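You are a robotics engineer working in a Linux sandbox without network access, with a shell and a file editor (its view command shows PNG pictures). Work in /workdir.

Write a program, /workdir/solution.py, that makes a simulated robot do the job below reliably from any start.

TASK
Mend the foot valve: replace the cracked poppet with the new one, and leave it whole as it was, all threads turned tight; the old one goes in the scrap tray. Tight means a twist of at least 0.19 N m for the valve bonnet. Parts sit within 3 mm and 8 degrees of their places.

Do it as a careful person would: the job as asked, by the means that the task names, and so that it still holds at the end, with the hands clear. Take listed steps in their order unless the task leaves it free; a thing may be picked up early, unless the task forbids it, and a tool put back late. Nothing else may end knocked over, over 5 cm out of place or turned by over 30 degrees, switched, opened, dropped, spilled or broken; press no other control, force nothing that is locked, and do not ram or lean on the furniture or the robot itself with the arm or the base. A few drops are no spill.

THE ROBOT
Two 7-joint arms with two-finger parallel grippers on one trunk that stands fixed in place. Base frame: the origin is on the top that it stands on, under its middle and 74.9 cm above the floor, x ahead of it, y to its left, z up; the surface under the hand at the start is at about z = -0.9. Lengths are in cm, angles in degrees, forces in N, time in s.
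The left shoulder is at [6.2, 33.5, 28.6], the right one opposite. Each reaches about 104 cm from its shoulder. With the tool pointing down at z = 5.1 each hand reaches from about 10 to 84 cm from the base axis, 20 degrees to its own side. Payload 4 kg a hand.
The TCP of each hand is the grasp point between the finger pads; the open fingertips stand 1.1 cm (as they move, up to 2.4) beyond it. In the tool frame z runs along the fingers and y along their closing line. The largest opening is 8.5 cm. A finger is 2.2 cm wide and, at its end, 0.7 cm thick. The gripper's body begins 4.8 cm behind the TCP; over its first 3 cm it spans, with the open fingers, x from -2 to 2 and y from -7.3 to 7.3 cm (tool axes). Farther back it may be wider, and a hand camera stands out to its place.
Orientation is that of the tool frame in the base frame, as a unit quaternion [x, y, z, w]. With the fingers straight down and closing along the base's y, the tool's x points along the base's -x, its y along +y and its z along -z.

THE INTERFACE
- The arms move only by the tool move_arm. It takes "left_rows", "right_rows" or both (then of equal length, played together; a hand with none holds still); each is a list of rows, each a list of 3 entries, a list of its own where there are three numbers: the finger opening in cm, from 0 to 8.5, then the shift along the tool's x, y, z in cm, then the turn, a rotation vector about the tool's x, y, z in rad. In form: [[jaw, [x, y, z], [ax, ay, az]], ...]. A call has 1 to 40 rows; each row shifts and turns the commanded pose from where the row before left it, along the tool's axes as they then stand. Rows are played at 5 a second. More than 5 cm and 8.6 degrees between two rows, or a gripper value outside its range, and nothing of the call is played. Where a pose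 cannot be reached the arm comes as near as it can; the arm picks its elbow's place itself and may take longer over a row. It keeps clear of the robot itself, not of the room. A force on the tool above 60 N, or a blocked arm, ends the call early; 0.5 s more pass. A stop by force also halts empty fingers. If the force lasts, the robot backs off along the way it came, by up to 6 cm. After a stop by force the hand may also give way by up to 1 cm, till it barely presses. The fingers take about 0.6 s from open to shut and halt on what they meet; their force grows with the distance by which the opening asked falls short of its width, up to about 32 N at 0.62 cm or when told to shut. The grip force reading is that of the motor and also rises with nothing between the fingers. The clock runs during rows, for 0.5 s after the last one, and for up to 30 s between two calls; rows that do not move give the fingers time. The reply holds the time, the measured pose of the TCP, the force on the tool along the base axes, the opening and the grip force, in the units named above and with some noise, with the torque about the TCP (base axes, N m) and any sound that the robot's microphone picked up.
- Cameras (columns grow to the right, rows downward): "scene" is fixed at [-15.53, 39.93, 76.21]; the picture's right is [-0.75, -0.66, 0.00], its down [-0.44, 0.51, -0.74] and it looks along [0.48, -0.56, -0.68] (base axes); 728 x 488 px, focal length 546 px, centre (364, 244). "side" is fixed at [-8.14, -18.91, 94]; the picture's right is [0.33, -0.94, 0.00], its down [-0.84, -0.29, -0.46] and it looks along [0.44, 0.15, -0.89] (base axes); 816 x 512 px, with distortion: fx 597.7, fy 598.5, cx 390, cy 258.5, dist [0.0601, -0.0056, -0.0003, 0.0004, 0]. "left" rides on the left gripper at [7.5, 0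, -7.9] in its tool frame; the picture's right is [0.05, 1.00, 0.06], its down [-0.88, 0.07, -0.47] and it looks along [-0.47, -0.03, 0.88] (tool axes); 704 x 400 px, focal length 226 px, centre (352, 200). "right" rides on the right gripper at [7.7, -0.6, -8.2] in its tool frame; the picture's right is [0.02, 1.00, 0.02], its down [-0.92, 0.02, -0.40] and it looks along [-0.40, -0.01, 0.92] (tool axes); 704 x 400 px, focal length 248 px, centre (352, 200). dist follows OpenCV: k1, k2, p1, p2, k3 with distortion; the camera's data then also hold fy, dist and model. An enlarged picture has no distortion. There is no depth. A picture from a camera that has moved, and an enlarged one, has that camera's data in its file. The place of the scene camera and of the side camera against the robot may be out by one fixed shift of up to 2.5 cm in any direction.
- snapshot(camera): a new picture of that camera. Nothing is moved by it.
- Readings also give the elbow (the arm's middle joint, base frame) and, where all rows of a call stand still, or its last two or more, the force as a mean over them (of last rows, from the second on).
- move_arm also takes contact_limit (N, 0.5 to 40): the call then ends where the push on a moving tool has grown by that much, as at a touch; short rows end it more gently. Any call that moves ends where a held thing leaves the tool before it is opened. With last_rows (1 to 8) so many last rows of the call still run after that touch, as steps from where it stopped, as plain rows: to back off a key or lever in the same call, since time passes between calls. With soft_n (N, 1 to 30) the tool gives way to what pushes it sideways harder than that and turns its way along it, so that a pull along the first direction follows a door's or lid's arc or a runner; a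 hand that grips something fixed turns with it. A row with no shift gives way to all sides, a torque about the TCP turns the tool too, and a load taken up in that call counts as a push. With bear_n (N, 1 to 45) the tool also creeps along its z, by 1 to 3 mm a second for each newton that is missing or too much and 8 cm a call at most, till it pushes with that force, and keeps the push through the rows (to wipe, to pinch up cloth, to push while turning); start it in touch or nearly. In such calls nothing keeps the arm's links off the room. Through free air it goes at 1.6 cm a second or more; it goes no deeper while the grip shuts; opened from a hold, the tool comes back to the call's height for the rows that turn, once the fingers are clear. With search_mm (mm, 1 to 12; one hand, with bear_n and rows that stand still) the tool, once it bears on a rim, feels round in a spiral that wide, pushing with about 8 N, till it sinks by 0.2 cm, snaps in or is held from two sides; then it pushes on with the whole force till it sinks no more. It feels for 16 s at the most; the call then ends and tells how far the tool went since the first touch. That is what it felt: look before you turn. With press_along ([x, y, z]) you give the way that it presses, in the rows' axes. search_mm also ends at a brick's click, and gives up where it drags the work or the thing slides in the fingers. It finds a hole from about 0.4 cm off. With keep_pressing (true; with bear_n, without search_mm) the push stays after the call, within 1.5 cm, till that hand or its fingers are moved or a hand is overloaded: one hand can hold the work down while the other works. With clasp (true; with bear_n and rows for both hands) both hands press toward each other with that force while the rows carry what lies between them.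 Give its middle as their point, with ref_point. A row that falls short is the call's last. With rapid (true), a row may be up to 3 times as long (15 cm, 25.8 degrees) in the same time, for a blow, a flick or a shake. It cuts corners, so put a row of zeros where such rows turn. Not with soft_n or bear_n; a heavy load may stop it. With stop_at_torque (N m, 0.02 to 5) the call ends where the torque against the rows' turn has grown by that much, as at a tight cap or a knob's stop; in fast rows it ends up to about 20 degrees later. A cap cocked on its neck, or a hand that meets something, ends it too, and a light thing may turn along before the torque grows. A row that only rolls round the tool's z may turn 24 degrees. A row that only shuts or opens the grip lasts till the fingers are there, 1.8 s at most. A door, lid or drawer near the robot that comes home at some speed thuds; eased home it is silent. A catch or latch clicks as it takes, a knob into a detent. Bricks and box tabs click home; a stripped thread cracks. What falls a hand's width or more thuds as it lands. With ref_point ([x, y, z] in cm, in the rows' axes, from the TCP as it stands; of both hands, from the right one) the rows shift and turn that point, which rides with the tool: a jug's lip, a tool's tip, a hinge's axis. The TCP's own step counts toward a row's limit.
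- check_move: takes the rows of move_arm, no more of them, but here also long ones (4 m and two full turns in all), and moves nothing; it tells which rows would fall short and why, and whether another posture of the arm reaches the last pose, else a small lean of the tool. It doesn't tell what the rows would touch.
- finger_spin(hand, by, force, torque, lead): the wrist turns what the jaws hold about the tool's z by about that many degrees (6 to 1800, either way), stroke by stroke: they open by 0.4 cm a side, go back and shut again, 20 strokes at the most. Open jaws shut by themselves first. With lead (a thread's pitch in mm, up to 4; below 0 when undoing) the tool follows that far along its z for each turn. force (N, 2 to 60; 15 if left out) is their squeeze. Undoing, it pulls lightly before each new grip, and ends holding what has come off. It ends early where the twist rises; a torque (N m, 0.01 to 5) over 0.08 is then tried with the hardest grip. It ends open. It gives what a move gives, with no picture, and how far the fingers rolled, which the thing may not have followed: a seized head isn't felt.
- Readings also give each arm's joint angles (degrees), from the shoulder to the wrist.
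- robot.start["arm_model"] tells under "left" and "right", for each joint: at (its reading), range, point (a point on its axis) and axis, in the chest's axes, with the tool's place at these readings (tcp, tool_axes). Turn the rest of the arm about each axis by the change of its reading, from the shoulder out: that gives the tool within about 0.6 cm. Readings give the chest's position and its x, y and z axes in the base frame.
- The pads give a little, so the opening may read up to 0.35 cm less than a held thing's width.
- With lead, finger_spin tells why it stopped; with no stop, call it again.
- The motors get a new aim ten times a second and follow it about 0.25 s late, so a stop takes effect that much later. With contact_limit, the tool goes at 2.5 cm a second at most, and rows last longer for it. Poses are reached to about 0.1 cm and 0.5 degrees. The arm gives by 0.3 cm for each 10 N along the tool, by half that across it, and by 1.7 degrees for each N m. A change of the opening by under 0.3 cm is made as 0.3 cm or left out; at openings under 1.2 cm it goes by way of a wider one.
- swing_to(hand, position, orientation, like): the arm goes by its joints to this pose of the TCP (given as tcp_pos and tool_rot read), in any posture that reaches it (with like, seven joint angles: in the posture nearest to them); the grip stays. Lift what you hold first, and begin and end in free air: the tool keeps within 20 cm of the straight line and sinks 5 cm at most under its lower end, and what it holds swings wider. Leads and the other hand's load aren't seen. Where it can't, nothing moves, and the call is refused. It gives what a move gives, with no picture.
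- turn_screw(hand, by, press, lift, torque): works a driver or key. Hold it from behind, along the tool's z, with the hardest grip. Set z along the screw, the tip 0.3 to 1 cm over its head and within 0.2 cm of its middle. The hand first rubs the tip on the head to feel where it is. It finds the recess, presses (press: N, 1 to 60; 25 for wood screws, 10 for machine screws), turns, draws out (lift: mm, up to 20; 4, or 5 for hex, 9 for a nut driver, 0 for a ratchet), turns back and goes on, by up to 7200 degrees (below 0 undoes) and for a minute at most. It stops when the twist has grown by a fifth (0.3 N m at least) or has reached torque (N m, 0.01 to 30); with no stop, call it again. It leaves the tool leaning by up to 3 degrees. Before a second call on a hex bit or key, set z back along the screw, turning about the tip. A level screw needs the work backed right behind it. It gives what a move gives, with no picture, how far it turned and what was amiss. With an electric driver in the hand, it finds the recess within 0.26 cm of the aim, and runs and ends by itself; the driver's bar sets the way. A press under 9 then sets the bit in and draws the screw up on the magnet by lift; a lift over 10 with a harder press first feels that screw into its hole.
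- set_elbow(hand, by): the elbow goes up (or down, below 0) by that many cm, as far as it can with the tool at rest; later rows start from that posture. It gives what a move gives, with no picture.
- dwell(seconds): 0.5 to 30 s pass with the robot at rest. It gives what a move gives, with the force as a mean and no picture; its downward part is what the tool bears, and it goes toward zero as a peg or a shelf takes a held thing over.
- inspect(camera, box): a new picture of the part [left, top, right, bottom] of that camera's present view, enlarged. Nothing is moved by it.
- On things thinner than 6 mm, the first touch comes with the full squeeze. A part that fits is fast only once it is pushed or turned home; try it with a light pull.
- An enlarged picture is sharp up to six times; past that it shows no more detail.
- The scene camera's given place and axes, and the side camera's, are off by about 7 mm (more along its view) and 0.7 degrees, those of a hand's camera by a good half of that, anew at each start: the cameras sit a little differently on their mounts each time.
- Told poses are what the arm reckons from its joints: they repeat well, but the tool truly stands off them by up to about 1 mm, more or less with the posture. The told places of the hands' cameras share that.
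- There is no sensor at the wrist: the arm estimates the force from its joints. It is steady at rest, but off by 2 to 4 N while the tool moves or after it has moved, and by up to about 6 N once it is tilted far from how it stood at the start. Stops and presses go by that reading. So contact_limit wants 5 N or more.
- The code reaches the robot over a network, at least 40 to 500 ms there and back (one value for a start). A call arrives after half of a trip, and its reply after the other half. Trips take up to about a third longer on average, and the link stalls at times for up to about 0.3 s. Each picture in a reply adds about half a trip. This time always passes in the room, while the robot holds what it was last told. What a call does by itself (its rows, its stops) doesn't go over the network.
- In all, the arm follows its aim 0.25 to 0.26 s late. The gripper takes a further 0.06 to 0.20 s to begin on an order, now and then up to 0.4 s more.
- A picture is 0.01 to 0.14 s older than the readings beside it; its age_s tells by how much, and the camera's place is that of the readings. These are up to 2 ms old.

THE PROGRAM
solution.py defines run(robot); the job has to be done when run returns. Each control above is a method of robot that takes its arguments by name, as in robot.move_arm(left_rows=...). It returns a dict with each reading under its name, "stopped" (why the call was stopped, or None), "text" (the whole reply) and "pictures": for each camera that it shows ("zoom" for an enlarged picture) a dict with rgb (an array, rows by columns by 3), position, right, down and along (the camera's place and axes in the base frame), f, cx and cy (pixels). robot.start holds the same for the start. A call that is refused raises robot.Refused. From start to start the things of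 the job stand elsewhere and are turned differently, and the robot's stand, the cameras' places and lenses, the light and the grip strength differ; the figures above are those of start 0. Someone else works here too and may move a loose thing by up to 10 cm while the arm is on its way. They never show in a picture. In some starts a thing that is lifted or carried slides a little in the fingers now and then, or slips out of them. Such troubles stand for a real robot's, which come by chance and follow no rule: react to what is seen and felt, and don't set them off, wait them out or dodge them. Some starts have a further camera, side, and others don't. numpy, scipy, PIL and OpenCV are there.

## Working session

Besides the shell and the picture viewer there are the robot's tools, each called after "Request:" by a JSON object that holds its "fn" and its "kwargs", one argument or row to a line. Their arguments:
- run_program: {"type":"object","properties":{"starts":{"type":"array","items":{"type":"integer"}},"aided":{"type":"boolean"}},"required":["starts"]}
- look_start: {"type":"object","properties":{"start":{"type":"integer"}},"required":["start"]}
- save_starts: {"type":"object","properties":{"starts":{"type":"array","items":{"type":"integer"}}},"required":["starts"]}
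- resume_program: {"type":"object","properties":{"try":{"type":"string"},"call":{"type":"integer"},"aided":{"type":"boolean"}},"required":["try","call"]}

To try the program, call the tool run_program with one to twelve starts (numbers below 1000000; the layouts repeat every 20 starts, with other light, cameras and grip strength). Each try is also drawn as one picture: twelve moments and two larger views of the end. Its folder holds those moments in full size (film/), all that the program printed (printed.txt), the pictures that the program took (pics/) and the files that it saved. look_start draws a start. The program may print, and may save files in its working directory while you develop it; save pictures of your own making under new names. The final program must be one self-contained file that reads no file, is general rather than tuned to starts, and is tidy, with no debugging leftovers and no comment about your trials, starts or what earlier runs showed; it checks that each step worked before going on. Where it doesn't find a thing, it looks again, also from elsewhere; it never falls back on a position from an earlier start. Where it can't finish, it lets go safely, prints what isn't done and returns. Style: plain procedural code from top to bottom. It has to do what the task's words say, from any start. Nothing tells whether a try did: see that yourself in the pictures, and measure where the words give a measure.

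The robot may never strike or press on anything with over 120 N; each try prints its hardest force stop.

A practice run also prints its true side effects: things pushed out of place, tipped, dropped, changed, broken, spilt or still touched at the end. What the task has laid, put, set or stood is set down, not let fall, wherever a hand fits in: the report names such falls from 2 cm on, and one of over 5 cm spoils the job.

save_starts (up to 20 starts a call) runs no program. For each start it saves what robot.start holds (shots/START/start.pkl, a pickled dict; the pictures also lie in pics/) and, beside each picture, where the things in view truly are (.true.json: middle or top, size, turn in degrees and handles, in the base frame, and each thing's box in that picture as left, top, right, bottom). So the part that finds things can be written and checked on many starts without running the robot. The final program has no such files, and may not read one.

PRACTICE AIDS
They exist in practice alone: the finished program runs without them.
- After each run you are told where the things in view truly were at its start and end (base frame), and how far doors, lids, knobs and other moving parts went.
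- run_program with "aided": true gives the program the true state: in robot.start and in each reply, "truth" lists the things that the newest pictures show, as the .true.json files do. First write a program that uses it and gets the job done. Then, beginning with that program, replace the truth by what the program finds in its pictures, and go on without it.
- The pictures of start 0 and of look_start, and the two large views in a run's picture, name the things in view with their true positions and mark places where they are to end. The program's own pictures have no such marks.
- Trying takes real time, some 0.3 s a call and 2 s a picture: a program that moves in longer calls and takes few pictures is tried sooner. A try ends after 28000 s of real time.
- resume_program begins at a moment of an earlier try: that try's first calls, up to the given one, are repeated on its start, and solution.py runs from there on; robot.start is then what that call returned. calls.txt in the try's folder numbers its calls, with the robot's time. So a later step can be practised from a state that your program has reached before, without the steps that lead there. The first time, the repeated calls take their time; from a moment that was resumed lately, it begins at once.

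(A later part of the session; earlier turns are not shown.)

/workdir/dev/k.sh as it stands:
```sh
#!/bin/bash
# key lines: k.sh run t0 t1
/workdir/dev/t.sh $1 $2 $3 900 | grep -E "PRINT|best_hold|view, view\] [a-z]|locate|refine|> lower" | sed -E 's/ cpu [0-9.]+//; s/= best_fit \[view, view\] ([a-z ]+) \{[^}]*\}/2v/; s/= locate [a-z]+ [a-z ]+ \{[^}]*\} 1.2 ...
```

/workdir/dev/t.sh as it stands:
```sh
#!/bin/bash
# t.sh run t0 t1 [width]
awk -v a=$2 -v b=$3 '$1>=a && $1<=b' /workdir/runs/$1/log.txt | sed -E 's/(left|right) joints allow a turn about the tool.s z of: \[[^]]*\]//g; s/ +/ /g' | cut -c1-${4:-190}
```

```bash
cd /workdir && cat dev/shim.py dev/faults.py dev/build.sh; dev/k.sh 026_start236 0 9999 | cut -c1-220 | tail -70
```

```text
# ======== DEV SHIM ========
import builtins, pickle, time, functools, traceback
np.set_printoptions(precision=2, suppress=True, linewidth=200)
DEV = dict(n=0, depth=0, truth=[], tag='', rgb=None)
def log(*a):
    with open('log.txt', 'a') as f: builtins.print('%6.1f' % job.reply['time_s'], ' ' * DEV['depth'], *a, file=f)
def print(*a):
    log('PRINT', *a); builtins.print('%.0f' % job.reply['time_s'], *[str(x)[:150] for x in a])
def short(x):
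    if isinstance(x, Record):
        d = vars(x)
        if 'outline' in d: return x.name
        if 'tone' in d: return 'view'
        if 'slant' in d: return f'hold({x.hand} h{x.heading:.0f} l{x.hand_lean:.0f} s{x.slant:.0f} tcp{x.tcp} foot{x.foot})'
        return '{' + ' '.join(f'{k}={short(v)}' for k, v in d.items()) + '}'
    if isinstance(x, np.ndarray):
        if x.shape == (3, 3): return 'h%.0f/l%.0f' % (heading_of(x), -np.degrees(np.arcsin(np.clip(x[2, 0], -1, 1))))
        return str(x) if x.size < 8 else 'array'
    if isinstance(x, (list, tuple)): return '[' + ', '.join(short(v) for v in x[:4]) + ']'
    if isinstance(x, (float, np.floating)): return '%.2f' % x
    return getattr(x, '__name__', str(x))
def traced(name, enter=False, extra=None):
    f = globals()[name]
    @functools.wraps(f)
    def g(*a, **k):
        if enter: log('>', name, *map(short, a)); DEV['depth'] += 1; tag, DEV['tag'] = DEV['tag'], name
        t = time.process_time()
        try: r = f(*a, **k)
        finally:
            if enter: DEV['depth'] -= 1; DEV['tag'] = tag
        if r is not None or not enter: log('=', name, *([] if enter else map(short, a)), '->', short(r), 'cpu %.1f' % (time.process_time() - t), extra(r, *a) if extra else '')
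        return r
    globals()[name] = g
TN = {'bonnet': 'valve bonnet', 'spring': 'valve spring', 'spacer': 'spring spacer'}
def terr(part, place):
    for x in DEV['truth']:
        if x['name'] == TN.get(part.name, part.name) and 'centre' in x:
            return 'TRUTH %s tilt %s' % (x['centre'], x.get('tilt')) + (' ERR %s' % (middle(part, place) - x['centre']) if place else '')
    return ''
for _n in 'pick_up put_down hunt unscrew tighten touch_bench close_views check_camera check_scrap lower back_off hands_clear'.split(): traced(_n, True)
traced('map_bench', True, lambda r, *a: f'valve {job.valve} {short(BONNET.place)} tray {BENCH[job.tray].mean(0) if r else None}')
traced('measure_valve', True, lambda r: f'valve {job.valve} size {job.size:.3f} ' + terr(BONNET, BONNET.place))
traced('best_hold', extra=lambda h, *a: 'strain %.1f' % strain_holding(h, h.tcp, h.turn))
traced('locate', extra=lambda r, h, p, *a: terr(p, r)); traced('best_fit', extra=lambda r, v, p, *a: terr(p, r)); traced('mount_error'); traced('is_it')
_refine = refine
def refine(views, part, place, *a):
    r = _refine(views, part, place, *a)
    if len(a) < 2 and a != (0,): log('refine', part.name, len(views), short(r), 'moved', r.foot - place.foot)
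    return r
_look = look
def look(hand, point=None, half=None):
    v = _look(hand, point, half); DEV['n'] += 1
    d = {k: x for k, x in vars(v).items() if k not in ('tone', 'fields')}
    d.update(png=cv2.imencode('.png', DEV['rgb'])[1], truth=DEV['truth'], cam=hand, state=dict(size=job.size, bench=job.bench, valve=job.valve.copy()))
    name = 'w%03d_%s.pkl' % (DEV['n'], DEV['tag']); pickle.dump(d, open(name, 'wb')); log('look', name, short(point))
    return v
class Proxy:
    def __init__(s, robot): s.robot = robot; s.start = robot.start; s.Refused = robot.Refused
    def __getattr__(s, name):
        def call(**k):
            try: r = getattr(s.robot, name)(**k)
            except s.Refused as e: log('REFUSED', name, str(e)[:300]); raise
            h = k.get('hand') or ('left' if 'left_rows' in k else 'right')
            text = [l for l in r["text"].split("\n") if not l.startswith(("left_", "right_", "chest", "time_s", "left joints", "right joints"))]
            if name in ('snapshot', 'inspect'):
                DEV['truth'] = r.get('truth') or []; DEV['rgb'] = r['pictures'][k['camera'] if name == 'snapshot' else 'zoom']['rgb']
            elif name == 'check_move':
                if 'every row' not in r['text']: log('CHECK', r['text'][:330].replace('\n', ' '))
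            else:
                R = Rot.from_quat(r[h + '_tool_rot']).as_matrix() @ FLIP
                log('.', name[:4], h[0], len(k.get(h + '_rows', [])), k.get('contact_limit', ''), r[h + '_tcp_pos'], short(R), 'F', r[h + '_contact_force'], 'Mz', r[h + '_moment'][2], 'o', r[h + '_opening'], 'j', [int(x) for x in r[h + '_joint angles']], 'ez', int(r[h + '_elbow'][2]), *[t.replace("the force on the tool changed by as much as was asked; the commanded pose now lies on the row's line, as far along as the tool got", 'TOUCH') for t in text])
            return r
        return call
_run = run
def run(robot):
    try: (globals().get('scenario') or _run)(Proxy(robot))
    except Exception: builtins.print(traceback.format_exc()[-900:])
    pickle.dump({k: v for k, v in vars(job).items() if k in ('size', 'bench', 'valve', 'clutter', 'fixed', 'tray', 'heights')}, open('job.pkl', 'wb'))

# ======== DEV: drop parts on purpose ========
FAULT = dict(done={}, left=None, hold=None)
_play = play
def play(hand, rows, **limits):
    hold = job.hold
    if hold and hold.hand == hand and DEV['tag'] != 'lower':
        if FAULT['hold'] is not hold:
            key = (hold.part.name, FAULT['goal'])
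            FAULT.update(hold=hold, left=None if key in FAULT['done'] or FAULT['rng'].random() > FAULT_RATE.get(hold.part.name, 0.5) else int(FAULT['rng'].integers(6, 32)))
            FAULT['done'][key] = True
        k = FAULT['left']
        if k is not None:
            if k < len(rows):
                FAULT['left'] = None
                rows = rows[:k] + [[float(hold.width + 1.0), r[1], r[2]] for r in rows[k:k + 3]]
                _play(hand, rows, **limits)
                job.hold = None; set_jaws(hand, hold.width + 1); set_jaws(hand, 0); job.hold = hold
                raise Mishap(f'DROP {hold.part.name} at {pose(hand)[0].round()}')
            FAULT['left'] -= len(rows)
    return _play(hand, rows, **limits)
FAULT_RATE = {}
def scenario(robot):
    FAULT['rng'] = np.random.default_rng(int(robot.start['pictures']['left']['f'] * 1000))
    take_stock(robot); keep_at(ready_arms); survey()
    try:
        for part, FAULT['goal'] in [(p, 'bench') for p in (BONNET, GUIDE, SPRING, SPACER)] + [(OLD, 'tray')] + [(p, 'valve') for p in (NEW, SPACER, SPRING, GUIDE, BONNET)]:
            keep_at(bring, part, FAULT['goal'])
        keep_at(check_scrap)
        print('OK')
    except Stuck as e:
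        print('STUCK', part.name, FAULT['goal'], e)
#!/bin/bash
# build.sh [extra files]: dev build with logging
cd /workdir && cat dev/main.py dev/shim.py "$@" > solution.py && python -c "import solution" && rm -rf __pycache__ && echo built
 117.9 2v -> {[ 9.1 -14.27 -0.03] [-0. -0. 1.] score=0.85} TRUTH [9.1, -14.2, 3.4] tilt 0 ERR [-0.01 -0.08 0.05]
 117.9  bonnet bench -> hold(left h-30 l0 s0 tcp[ 17.72 -19.52 13.94] foot[ 0. 0. -9.24]) strain 0.5
 136.8 refine bonnet 1 {[ 17.75 -19.55 4.77] [0. 0. 1.] score=0.82}
 294.4 PRINT the bonnet has slipped out of the fingers
 335.4 2v -> {[ 4.25 -25.31 -0.21] [0.95 0.03 0.31] score=0.14} 
 365.7 2v -> {[ 16.14 -26.25 1.34] [-0.07 0.45 0.89] score=0.27} 
 393.6 2v -> {[ 16.46 -25.79 0.57] [-0.19 0.35 0.92] score=0.23} 
 458.1 2v -> {[29.64 29.01 2.75] [ 1. -0.02 0.01] score=0.53} 
 458.1  stem guide bench -> hold(left h-45 l0 s0 tcp[ 17.72 -19.52 11.96] foot[ 0. 0. -3.]) strain 1.1
 469.9 refine stem guide 1 {[ 17.74 -19.54 8.97] [0. 0. 1.] score=0.81}
 485.9 > lower {cost=3.76 tcp=[31.51 13.49 3.02] turn=h-45/l0 place={[31.5 13.5 -0.03] [ 0. -0. 1.]}}
 495.8 refine stem guide 1 {[31.56 13.51 -0.01] [0. 0. 1.] score=0.77}
 495.8  spring bench -> hold(left h-75 l0 s0 tcp[ 17.72 -19.52 9.17] foot[ 0. 0. -2.75]) strain 2.8
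 502.9 refine spring 1 {[ 17.71 -19.53 6.44] [0. 0. 1.] score=0.66}
 510.4 PRINT the spring has slipped out of the fingers
 518.0 2v -> {[ 19.03 -18.71 10.42] [0.4 0.16 0.9 ] score=0.29} 
 531.1 2v -> {[ 17.75 -19.38 6.39] [ 0.03 -0.05 1. ] score=0.61} 
 531.1  spring bench -> hold(left h-75 l0 s0 tcp[ 17.8 -19.44 9.14] foot[ 0. 0. -2.75]) strain 2.8
 540.1 refine spring 1 {[ 17.82 -19.53 6.39] [0. 0. 1.] score=0.64}
 556.5 > lower {cost=3.62 tcp=[ 27. -25.47 2.68] turn=h-90/l0 place={[ 27. -25.5 -0.03] [ 0. -0. 1.]}}
 568.6 refine spring 1 {[ 27.06 -25.52 -0.02] [0. 0. 1.] score=0.60}
 568.6  spacer bench -> hold(left h-90 l0 s0 tcp[ 17.72 -19.52 8.07] foot[ 0. 0. -2.54]) strain 2.3
 576.3 refine spacer 1 {[ 17.74 -19.54 5.54] [0. 0. 1.] score=0.84}
 586.5 PRINT the spacer has slipped out of the fingers
 594.0 2v -> {[ 18.19 -22.02 12.64] [0.93 0.09 0.36] score=0.47} 
 610.7 2v -> {[ 15.51 -21.04 4.18] [0.78 0.6 0.19] score=0.45} 
 639.1 2v -> {[ 9.07 -12.95 1.57] [ 0.08 -0.96 0.27] score=0.48} 
 658.9 2v -> {[ 19.53 -23.7 4.72] [-0.13 0.99 -0.08] score=0.44} 
 682.6 2v -> {[ 18.51 -17.04 3.97] [-0.22 -0.86 0.46] score=0.61} TRUTH [29.1, -20.5, 0.4] tilt 0 ERR [-10.69 3.08 3.77]
 702.3 2v -> {[ 19.55 -23.68 4.76] [-0.1 0.99 -0.02] score=0.47} 
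 732.6 2v -> {[2.8 0.44 5.26] [0.98 0.05 0.21] score=0.34} 
 776.8 2v -> {[-0.2 -2.49 4.17] [-0. -1. -0.04] score=0.67} 
 776.8  cracked poppet tray -> hold(left h-15 l0 s0 tcp[ 17.72 -19.52 9.87] foot[ 0. 0. -6.47]) strain 0.2
 802.4 refine cracked poppet 1 {[ 17.64 -19.46 3.47] [0. 0. 1.] score=0.77}
 821.7 > lower {cost=0.39 tcp=[19.93 4.02 6.79] turn=h-15/l0 place={[20. 4. 0.37] [ 0. -0. 1.]}}
 831.5 refine cracked poppet 1 {[20.05 3.96 0.41] [0. 0. 1.] score=0.75}
 831.5  new poppet valve -> hold(left h-15 l0 s0 tcp[ 9.09 -14.28 6.44] foot[ 0. 0. -6.47]) strain 0.2
 847.8 refine new poppet 1 {[ 9.14 -14.17 -0.03] [0. 0. 1.] score=0.85}
 847.8 loc TRUTH [9.1, -14.2, 3.4] tilt 0 ERR [0.04 0.03 0.05]
 877.3 > lower {cost=0.17 tcp=[ 17.68 -19.49 9.84] turn=h-15/l0 place={[ 17.67 -19.49 3.4 ] [ 0. -0. 1.]}}
 889.2 refine new poppet 1 {[ 17.62 -19.46 3.42] [0. 0. 1.] score=0.88}
 889.2  spacer valve -> hold(left h-90 l35 s-55 tcp[-0.21 -4.93 5.76] foot[-1.08 -0. -2.71]) strain 15.1
 889.2 PRINT the left hand finds no way
 899.0  spacer valve -> hold(left h-90 l35 s-55 tcp[-0.21 -4.93 5.76] foot[-1.08 -0. -2.71]) strain 22.1
 908.0 refine spacer 1 {[ 0.77 -1.73 4.16] [-0.05 -1. 0. ] score=0.15}
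 908.0 PRINT the spacer isn't where it was
 911.2 PRINT the left hand finds no way
 944.0 2v -> {[-0.82 5.89 2.01] [ 0.31 -0.95 0.01] score=0.19} 
 963.0 2v -> {[ 3.51 -1.04 4.9 ] [-0.96 -0.26 0.04] score=0.21} 
 983.2 2v -> {[-0.71 -2.48 3.6 ] [-0.01 -1. -0.04] score=0.66} 
 983.2  spacer valve -> hold(left h-90 l35 s-55 tcp[-0.72 -4.92 5.19] foot[-1.08 0. -2.71]) strain 20.7
 991.5 PRINT the left hand finds no way
 996.0  spacer valve -> hold(left h-90 l35 s-55 tcp[-0.72 -4.92 5.19] foot[-1.08 0. -2.71]) strain 27.7
1004.8 PRINT the left hand met something on its way down
1007.2  spacer valve -> hold(left h90 l-40 s50 tcp[-0.72 -5.02 5.12] foot[ 0.96 -0. -2.81]) strain 28.4
1007.2 PRINT the left hand finds no way
1015.0 PRINT STUCK spacer valve no hand can get at the spacer
```

```bash
cd /workdir && dev/t.sh 026_start236 586 780 900 | grep -E "look|best_fit" | sed -E 's/= best_fit \[view\] spacer \{foot=([^]]*\])[^}]*score=([0-9.]*)\}/1v \1 \2/; s/ cpu.*//' | cut -c1-150 | head -60
```

```text
 590.0 look w111_close_views.pkl [ 17.73 -19.53 9.79]
 594.0 look w112_close_views.pkl [ 17.73 -19.53 9.79]
 594.0 = best_fit [view, view] spacer {foot=[ 17.73 -19.53 9.35] axis=[0. 0. 1.]} -> {foot=[ 18.19 -22.02 12.64] axis=[0.93 0.09 0.36] score=0.47}
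 604.6 look w113_close_views.pkl [ 17.73 -19.53 5.97]
 610.7 look w114_close_views.pkl [ 17.73 -19.53 5.97]
 610.7 = best_fit [view, view] spacer {foot=[ 17.73 -19.53 5.53] axis=[0. 0. 1.]} -> {foot=[ 15.51 -21.04 4.18] axis=[0.78 0.6 0.19] score=0.45}
 627.3 look w115_hunt.pkl [ 15.76 -15.5 -0.03]
 627.3 look w116_hunt.pkl [ 7.51 -14.25 1.32]
 627.3 1v [ 7.56 -14.69 1.32] 0.74 -> {foot=[ 7.64 -14.75 1.32] axis=[-0.05 1. -0. ] score=0.74}
 635.1 look w117_close_views.pkl [ 7.61 -14.31 1.32]
 639.1 look w118_close_views.pkl [ 7.61 -14.31 1.32]
 639.1 = best_fit [view, view] spacer {foot=[ 7.64 -14.75 1.32] axis=[-0.05 1. -0. ] score=0.74} -> {foot=[ 9.07 -12.95 1.57] axis=[ 0.08 -0.96 0.27] 
 648.2 look w119_hunt.pkl [ 17.51 -17.5 2.12]
 648.2 1v [ 17.56 -17.06 2.12] 0.59 -> {foot=[ 18.6 -17.79 2.27] axis=[-0.64 -0.69 0.32] score=0.62}
 648.2 look w120_hunt.pkl [ 18.01 -22.25 2.12]
 648.2 1v [ 18.23 -22.63 2.12] 0.59 -> {foot=[ 18.65 -22.38 2.23] axis=[-0.47 0.88 -0. ] score=0.66}
 654.0 look w121_close_views.pkl [ 18.44 -21.99 2.23]
 658.9 look w122_close_views.pkl [ 18.44 -21.99 2.23]
 658.9 = best_fit [view, view] spacer {foot=[ 18.65 -22.38 2.23] axis=[-0.47 0.88 -0. ] score=0.66} -> {foot=[ 19.53 -23.7 4.72] axis=[-0.13 0.99 -0.0
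 667.4 look w123_hunt.pkl [17.01 -3.25 1.32]
 667.4 1v [16.61 -3.43 1.32] 0.58 -> {foot=[17.05 -3.34 1.32] axis=[-0.89 -0.38 0.26] score=0.63}
 667.4 look w124_hunt.pkl [ 18.44 -21.99 0.77]
 667.4 look w125_hunt.pkl [ 16.94 -17.49 2.12]
 667.4 1v [ 16.89 -17.93 2.12] 0.58 -> {foot=[ 19.34 -18.47 1.88] axis=[-0.82 -0.45 0.35] score=0.67}
 677.4 look w126_close_views.pkl [ 18.98 -18.67 2.03]
 682.6 look w127_close_views.pkl [ 18.98 -18.67 2.03]
 682.6 = best_fit [view, view] spacer {foot=[ 19.34 -18.47 1.88] axis=[-0.82 -0.45 0.35] score=0.67} -> {foot=[ 18.51 -17.04 3.97] axis=[-0.22 -0.86 0
 692.1 look w128_hunt.pkl [ 16.19 -21.24 2.12]
 692.1 1v [ 16.14 -20.8 2.12] 0.53 -> {foot=[ 17.89 -21.78 2.14] axis=[ 0.48 -0.88 -0. ] score=0.67}
 697.3 look w129_close_views.pkl [ 18.1 -22.17 2.13]
 702.3 look w130_close_views.pkl [ 18.1 -22.17 2.13]
 702.3 = best_fit [view, view] spacer {foot=[ 17.89 -21.78 2.14] axis=[ 0.48 -0.88 -0. ] score=0.67} -> {foot=[ 19.55 -23.68 4.76] axis=[-0.1 0.99 -0.
 710.9 look w131_hunt.pkl [ 15.44 -18.99 2.12]
 710.9 1v [ 15.58 -19.41 2.12] 0.51 -> {foot=[ 16.35 -17.25 2.09] axis=[ 0.14 -0.97 0.2 ] score=0.54}
 710.9 look w132_hunt.pkl [ 15.44 -12.24 1.32]
 710.9 1v [ 15.49 -12.68 1.32] 0.47 -> {foot=[ 15.12 -11.76 1.23] axis=[ 0.09 -0.99 -0.11] score=0.35}
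 710.9 look w133_hunt.pkl [ 18.1 -22.17 0.77]
 710.9 look w134_hunt.pkl [ 15.1 -19.17 1.32]
 710.9 1v [ 15.24 -19.59 1.32] 0.57 -> {foot=[ 16.01 -17.29 1.31] axis=[ 0.14 -0.97 0.2 ] score=0.55}
 710.9 look w135_hunt.pkl [ 15.6 -12.17 1.32]
 710.9 1v [ 15.65 -12.6 1.32] 0.47 -> {foot=[ 15.54 -11.74 1.4 ] axis=[ 0.09 -0.99 -0.11] score=0.36}
 710.9 look w136_hunt.pkl [ 21.85 -14.42 1.32]
 710.9 1v [ 21.41 -14.42 1.32] 0.44 -> {foot=[ 23.4 -13.35 1.44] axis=[-0.96 -0.14 0.25] score=0.55}
 710.9 look w137_hunt.pkl [ 22.6 -21.17 1.32]
 710.9 1v [ 22.16 -21.17 1.32] 0.42 -> {foot=[ 24.33 -22.73 1.36] axis=[-0.97 -0.08 0.25] score=0.55}
 710.9 look w138_hunt.pkl [ 18.98 -18.67 0.77]
 710.9 look w139_hunt.pkl [17.23 -3.67 1.32]
 710.9 1v [16.82 -3.85 1.32] 0.53 -> {foot=[19.08 -5.18 1.17] axis=[-0.32 0.89 0.33] score=0.63}
 710.9 look w140_hunt.pkl [ 16.98 -14.92 1.32]
 710.9 1v [ 16.93 -14.48 1.32] 0.52 -> {foot=[ 17.03 -15.31 1.26] axis=[-0.1 0.99 0.02] score=0.55}
 710.9 look w141_hunt.pkl [ 15.73 -12.17 1.32]
 710.9 1v [ 15.68 -11.73 1.32] 0.49 -> {foot=[ 15.8 -11.71 1.24] axis=[ 0.1 -0.99 -0.1 ] score=0.35}
 710.9 look w142_hunt.pkl [ 22.98 -24.67 1.32]
 710.9 1v [ 22.53 -24.67 1.32] 0.47 -> {foot=[ 24.36 -22.67 1.46] axis=[-0.96 -0.09 0.25] score=0.56}
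 710.9 look w143_hunt.pkl [ 7.61 -14.31 -0.03]
 710.9 look w144_hunt.pkl [ 15.61 -19.06 2.12]
 710.9 1v [ 15.75 -19.48 2.12] 0.56 -> {foot=[ 16.22 -17.28 1.78] axis=[ 0.13 -0.97 0.21] score=0.55}
 710.9 look w145_hunt.pkl [-1.39 -1.56 2.12]
 710.9 1v [-1.52 -1.14 2.12] 0.51 -> {foot=[-1.1 -0.67 2.22] axis=[-0.01 0.95 0.31] score=0.73}
 727.8 look w146_close_views.pkl [-1.11 -0.25 2.36]
```

```bash
cd /workdir && dev/k.sh 026_start249 0 9999 | cut -c1-200 | grep -n -i -E "guide|2v" | head -50; grep -m1 "= measure_valve" runs/026_start249/log.txt
```

```text
1: 133.1 2v -> {[ 23.85 -22.68 -0.42] [ 0. -0.03 1. ] score=0.66} TRUTH [23.9, -22.9, 2.9] tilt 0 ERR [-0.04 0.13 0.03]
8: 317.2  stem guide bench -> hold(left h-15 l0 s0 tcp[ 15.24 -26.28 11.71] foot[ 0. 0. -2.98]) strain 3.6
9: 326.0 refine stem guide 1 {[ 15.48 -26.39 8.79] [0. 0. 1.] score=0.84}
12: 356.9 refine stem guide 1 {[ 28.46 -18.12 0.01] [0. 0. 1.] score=0.78}
18: 388.5 2v -> {[ 15.26 -26.25 7.77] [-0.08 -0.02 1. ] score=0.45} TRUTH [15.2, -26.3, 7.2] tilt 0 ERR [-0.04 0.02 1.79]
22: 415.9 2v -> {[ 15.23 -26.21 8.08] [ 0.01 -0.03 1. ] score=0.40} TRUTH [15.2, -26.3, 7.2] tilt 0 ERR [0.03 0.05 2.1 ]
23: 433.2 2v -> {[ 15.42 -26.25 6.21] [ 0.02 -0.02 1. ] score=0.62} TRUTH [15.2, -26.3, 7.2] tilt 0 ERR [0.24 0.02 0.24]
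40: 574.6 2v -> {[ 28.93 -16.86 1.88] [0. 0.41 0.91] score=0.31} TRUTH [17.2, -8.9, 1.1] tilt 103 ERR [11.74 -6.59 3.85]
41: 600.3 2v -> {[19.16 -6.17 1.96] [-0.57 -0.78 -0.25] score=0.46} TRUTH [17.2, -8.9, 1.1] tilt 103 ERR [0.05 0.1 0.02]
52: 707.2 2v -> {[ 8.53 -14.17 -0.78] [0.04 0.05 1. ] score=0.78} TRUTH [8.6, -14.1, -0.1] tilt 0 ERR [-0.05 -0.05 -0.25]
63: 808.1 2v -> {[32.88 4.63 0.67] [-0.58 0.81 -0.06] score=0.56} TRUTH [32.1, 5.7, 0.5] tilt 90 ERR [ 0.07 -0.08 0.1 ]
82: 943.1  stem guide valve -> hold(left h-90 l0 s0 tcp[ 28.46 -18.12 2.99] foot[ 0. 0. -2.98]) strain 1.0
83: 954.5 refine stem guide 1 {[ 28.46 -18.11 0. ] [0. 0. 1.] score=0.77}
85: 958.8 PRINT the left hand gets no grip on the stem guide
86:1000.2 2v -> {[ 28.84 -17.84 -0.82] [ 0.11 -0.01 0.99] score=0.57} TRUTH [29.0, -17.8, 0.1] tilt 0 ERR [-0.09 -0.05 -0.28]
87:1042.2 2v -> {[ 20.32 -22.89 -1.12] [-0.89 0.08 0.44] score=0.55} TRUTH [29.0, -17.8, 0.1] tilt 0 ERR [-9.26 -5.04 -0.93]
88:1063.5 2v -> {[ 15.31 -25.93 4.68] [-0.02 0.02 -1. ] score=0.57} TRUTH [29.0, -17.8, 0.1] tilt 0 ERR [-13.71 -8.11 3.93]
89:1130.6 2v -> {[26.48 -2.56 -1.06] [-0.93 -0.01 0.36] score=0.35} TRUTH [29.0, -17.8, 0.1] tilt 0 ERR [-3.12 15.24 -0.93]
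90:1152.9 PRINT STUCK stem guide valve the stem guide can't be found
 101.3  = measure_valve -> True cpu 1.6 valve [ 15.24 -26.28   0.04] size 0.980 TRUTH [15.2, -26.3, 9.1] tilt 0 ERR [0.04 0.02 0.27]
```

```bash
cd /workdir && dev/t.sh 026_start249 55 102 260 | grep -v "look w"; for d in runs/02[456]_*; do echo $d $(grep -m1 "= measure_valve" $d/log.txt | sed -E 's/.*cpu [0-9.]+//'); done
```

```text
 55.6 . move l 12 [30.06, 48.07, 40.0] h-0/l0 F [-0.9, -0.5, -0.6] Mz 0.09 o 8.53 j [0, -5, 28, 94, 2, 90, 28] ez 70
 59.8 . move r 9 [37.04, -26.99, 35.95] h0/l0 F [-0.8, 0.0, 0.6] Mz 0.03 o 8.47 j [7, 0, -3, 96, 0, 83, -10] ez 70
 62.8 . move r 7 [25.92, -14.02, 38.04] h0/l-0 F [-0.7, 0.4, 1.0] Mz -0.04 o 8.47 j [20, -5, -20, 97, -1, 87, -40] ez 70
 65.8 = map_bench -> True cpu 2.1 valve [ 15. -26. -0.5] {foot=[ 15. -26. 4.76] axis=[0. 0. 1.] score=0.54} tray [20.28 -4.63 0. ]
 65.8 > touch_bench
 65.8 . move r 12 [29.87, -48.05, 39.78] h-0/l0 F [-1.4, 1.9, 0.6] Mz -0.01 o 8.47 j [0, -5, 28, 94, 2, 90, 28] ez 70
 72.2 . move l 16 [30.13, 12.14, 13.99] h15/l-0 F [-0.8, -0.8, -0.9] Mz 0.13 o 1.97 j [29, 17, -13, 123, 6, 40, -62] ez 68
 77.3 . move l 20 9 [30.05, 11.83, 4.0] h15/l-0 F [0.0, -0.6, -0.2] Mz 0.1 o 1.97 j [35, 31, -7, 129, 12, 19, -68] ez 64
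 82.1 . move l 31 6 [29.92, 11.89, 2.37] h15/l-1 F [-2.1, -0.3, -0.9] Mz 0.06 o 1.97 j [37, 33, -5, 130, 12, 15, -69] ez 63 stopped in row 14 (left hand): TOUCH
 85.7 . move l 20 6 [29.98, 11.9, 2.44] h15/l-0 F [-0.5, -0.3, -0.5] Mz 0.1 o 1.97 j [36, 33, -5, 130, 12, 15, -69] ez 63 stopped in row 2 (left hand): TOUCH
 86.9 = touch_bench -> True cpu 0.3 
 86.9 > measure_valve
 86.9 > close_views bonnet {foot=[ 15. -26. 4.7] axis=[0. 0. 1.]}
 86.9 . swin r 0 [12.72, -60.17, 35.54] h-31/l-0 F [-1.5, 1.5, 1.0] Mz 0.05 o 8.47 j [26, -33, 60, 103, 29, 94, 1] ez 63
 89.6 . move l 17 [15.55, -25.78, 19.35] h15/l16 F [0.4, -1.1, -1.2] Mz 0.07 o 5.95 j [63, 46, -19, 62, -1, 72, -91] ez 57
 94.2 . move l 27 [15.52, -25.2, 19.06] h-120/l-30 F [1.0, 0.6, 0.2] Mz 0.05 o 5.95 j [38, 43, -52, 91, 21, 36, 30] ez 59
 101.3 = close_views -> [view, view] cpu 0.4 
 101.3 = measure_valve -> True cpu 1.6 valve [ 15.24 -26.28 0.04] size 0.980 TRUTH [15.2, -26.3, 9.1] tilt 0 ERR [0.04 0.02 0.27]
 101.3 > hunt new poppet
 101.3 . move l 25 [29.81, 48.16, 39.96] h0/l0 F [-0.8, -0.7, -0.9] Mz 0.09 o 5.95 j [-28, -4, 4, 93, 0, 90, 32] ez 70
runs/024_start300 valve [23.5 -7.69 -0.91] size 0.995
runs/024_start301 valve [25.29 2.23 -0.4 ] size 1.030
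runs/024_start302 valve [22.85 6.62 -0.28] size 1.015
runs/024_start305 valve [27.16 -8.37 -0.56] size 1.030
runs/024_start306 valve [14.31 4.11 -0.6 ] size 0.985
runs/024_start309 valve [ 15.22 -26.28 -0.58] size 1.015
runs/024_start310 valve [21.45 3.43 -0.44] size 1.030
runs/024_start312 valve [24.71 -7.84 -0.43] size 0.995
runs/024_start313 valve [19.46 8.71 -0.08] size 1.025
runs/024_start314 valve [25.33 -3.84 -0.73] size 1.015
runs/024_start315 valve [ 18.19 -13.18 -0.79] size 1.020
runs/024_start316 valve [ 17.7 -19.57 -0.04] size 1.020
runs/025_start303 valve [28.92 -8.73 -0.06] size 1.020
runs/025_start304 valve [23.96 -9.47 -0.91] size 0.995
runs/025_start307 valve [20.99 2.61 -0.65] size 1.015
runs/025_start308 valve [ 24.37 -10.74 -0.8 ] size 0.970
runs/025_start311 valve [25.22 -9.47 -0.87] size 1.045
runs/025_start314 valve [25.32 -3.84 -0.72] size 1.015
runs/025_start317 valve [23.4 5.86 -0.91] size 0.990
runs/025_start318 valve [26.36 -6.8 -0.73] size 0.970
runs/025_start319 valve [27.15 -3.59 -0.83] size 1.035
runs/025_start326 valve [14.31 4.18 -0.6 ] size 0.990
runs/025_start329 valve [ 15.18 -26.24 -0.58] size 1.015
runs/025_start330 valve [21.47 3.53 -0.4 ] size 1.025
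runs/026_start230 valve [21.49 3.47 -0.41] size 1.030 TRUTH [21.5, 3.5, 9.4] tilt 0 ERR [-0.01 -0.03 -0. ]
runs/026_start231 valve [25.31 -9.47 -0.9 ] size 1.045
runs/026_start232 valve [24.66 -7.86 -0.47] size 0.995 TRUTH [24.7, -7.8, 9.0] tilt 0 ERR [-0.04 -0.06 0.01]
runs/026_start233 valve [19.49 8.71 -0.08] size 1.020 TRUTH [19.5, 8.7, 9.6] tilt 0 ERR [-0.01 0.01 0.03]
runs/026_start234 valve [25.39 -3.78 -0.74] size 1.020
runs/026_start235 valve [ 18.17 -13.13 -0.78] size 1.020 TRUTH [18.2, -13.2, 9.0] tilt 0 ERR [-0.03 0.07 -0.07]
runs/026_start236 valve [ 17.72 -19.52 -0.03] size 1.015
runs/026_start237 valve [23.46 5.84 -0.88] size 0.990
runs/026_start238 valve [26.36 -6.81 -0.62] size 0.970 TRUTH [26.4, -6.8, 8.6] tilt 0 ERR [-0.04 -0.01 0.01]
runs/026_start239 valve [27.22 -3.43 -0.83] size 1.030 TRUTH [27.2, -3.5, 9.0] tilt 0 ERR [ 0.02 0.07 -0.02]
runs/026_start242 valve [22.91 6.68 -0.29] size 1.015 TRUTH [22.9, 6.6, 9.4] tilt 0 ERR [ 0.01 0.08 -0.02]
runs/026_start249 valve [ 15.24 -26.28 0.04] size 0.980 TRUTH [15.2, -26.3, 9.1] tilt 0 ERR [0.04 0.02 0.27]
```

```bash
cd /workdir && for d in runs/02[456]_*; do echo -n "${d:5} "; sed -n '/> touch_bench/,/= touch_bench/p' $d/log.txt | grep -E "move . [0-9]+ 6 " | sed -E 's/.*, ([-0-9.]+)\] h[^F]*F (\[[^]]*\]).*(in row [0-9]+).*/z=\1 \2 \3;/' | tr '\n' ' '; echo; done
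```

```text
024_start300 z=1.49 [0.0, -0.7, 1.0] in row 21; z=1.49 [0.1, -1.3, 1.2] in row 4; 
024_start301 z=1.99 [-0.1, 1.1, 0.7] in row 15; z=1.99 [-0.3, 0.9, 1.3] in row 3; 
024_start302 z=2.12 [0.1, 0.8, -0.6] in row 15; z=2.12 [0.4, 1.2, -0.3] in row 3; 
024_start305 z=1.85 [0.6, 0.9, 0.9] in row 19; z=1.84 [0.4, 1.3, 1.2] in row 5; 
024_start306 z=1.8 [-0.6, 0.6, 1.9] in row 17; z=1.79 [0.9, 1.0, 0.3] in row 4; 
024_start309 z=1.82 [0.0, -0.2, 0.6] in row 17; z=1.82 [0.6, -1.3, 0.8] in row 3; 
024_start310 z=1.94 [-1.0, 1.6, 1.5] in row 15; z=1.95 [-1.1, 1.6, 1.2] in row 3; 
024_start312 z=1.97 [-0.2, -0.7, 2.8] in row 16; z=1.97 [0.2, -0.8, 3.1] in row 3; 
024_start313 z=2.32 [0.6, 1.9, 2.1] in row 14; z=2.32 [0.9, 2.3, 3.1] in row 4; 
024_start314 z=1.67 [-2.7, 1.0, 1.5] in row 19; z=1.67 [-2.6, 0.5, 0.8] in row 4; 
024_start315 z=1.6 [1.1, 0.9, 0.5] in row 20; z=1.6 [0.7, 0.4, 0.1] in row 4; 
024_start316 z=2.36 [0.3, 0.4, 4.7] in row 13; z=2.36 [0.4, 0.4, 3.4] in row 3; 
025_start303 z=2.33 [-0.8, 1.4, 1.9] in row 14; z=2.33 [-0.9, 1.5, 1.9] in row 4; 
025_start304 z=1.48 [-0.2, -1.2, 2.7] in row 18; z=1.48 [-0.5, -1.0, 2.9] in row 3; 
025_start307 z=1.74 [-1.1, -0.1, 0.8] in row 18; z=1.74 [-0.6, -0.6, 0.7] in row 3; 
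025_start308 z=1.6 [-1.1, 0.9, 2.5] in row 20; z=1.6 [-0.8, 0.4, 2.2] in row 4; 
025_start311 z=1.53 [-0.5, 0.3, -0.8] in row 19; z=1.53 [0.0, 0.9, 0.3] in row 3; 
025_start314 z=1.68 [-2.8, 0.3, 1.4] in row 20; z=1.68 [-2.6, 0.5, 1.2] in row 4; 
025_start317 z=1.49 [0.3, -0.7, 0.6] in row 19; z=1.49 [0.9, -0.5, 1.0] in row 3; 
025_start318 z=1.66 [0.2, 0.4, 1.9] in row 21; z=1.67 [0.9, -0.5, 2.4] in row 5; 
025_start319 z=1.57 [1.0, -1.6, 0.9] in row 20; z=1.57 [1.0, -1.7, 0.5] in row 4; 
025_start326 z=1.8 [1.0, 0.0, 1.7] in row 17; z=1.8 [0.2, -0.8, 1.2] in row 3; 
025_start329 z=1.83 [-1.7, 0.5, 1.3] in row 17; z=1.81 [0.0, -0.9, 1.2] in row 3; 
025_start330 z=2.0 [-0.2, -1.1, 0.7] in row 16; z=2.0 [0.5, -1.1, 0.6] in row 3; 
026_start230 z=1.99 [-0.3, -1.3, 0.5] in row 15; z=1.99 [0.0, -0.4, -0.7] in row 3; 
026_start231 z=1.5 [0.3, 0.7, 0.8] in row 19; z=1.5 [-0.9, 0.4, 0.4] in row 3; 
026_start232 z=1.94 [0.1, 0.2, 0.8] in row 15; z=1.93 [0.9, -1.0, 2.3] in row 4; 
026_start233 z=2.34 [1.3, 0.1, 1.7] in row 13; z=2.32 [0.8, 0.5, 2.7] in row 3; 
026_start234 z=1.66 [0.6, 0.7, 3.4] in row 19; z=1.66 [0.6, 0.5, 3.3] in row 4; 
026_start235 z=1.62 [0.6, 0.4, 0.0] in row 19; z=1.62 [0.0, -0.1, -0.2] in row 4; 
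026_start236 z=2.36 [0.1, 1.8, 1.5] in row 13; z=2.36 [0.6, 1.4, 1.8] in row 3; 
026_start237 z=1.52 [-0.3, -1.0, 1.0] in row 19; z=1.52 [0.2, -1.1, 0.9] in row 3; 
026_start238 z=1.77 [-1.6, -1.1, 2.7] in row 19; z=1.77 [-1.4, -1.7, 2.3] in row 4; 
026_start239 z=1.57 [-0.3, 2.8, -0.9] in row 21; z=1.57 [-0.2, 2.6, -2.6] in row 4; 
026_start242 z=2.11 [-0.3, 0.9, 1.8] in row 16; z=2.11 [-0.7, 0.1, 1.7] in row 3; 
026_start249 z=2.37 [-2.1, -0.3, -0.9] in row 14; z=2.44 [-0.5, -0.3, -0.5] in row 2; 
```

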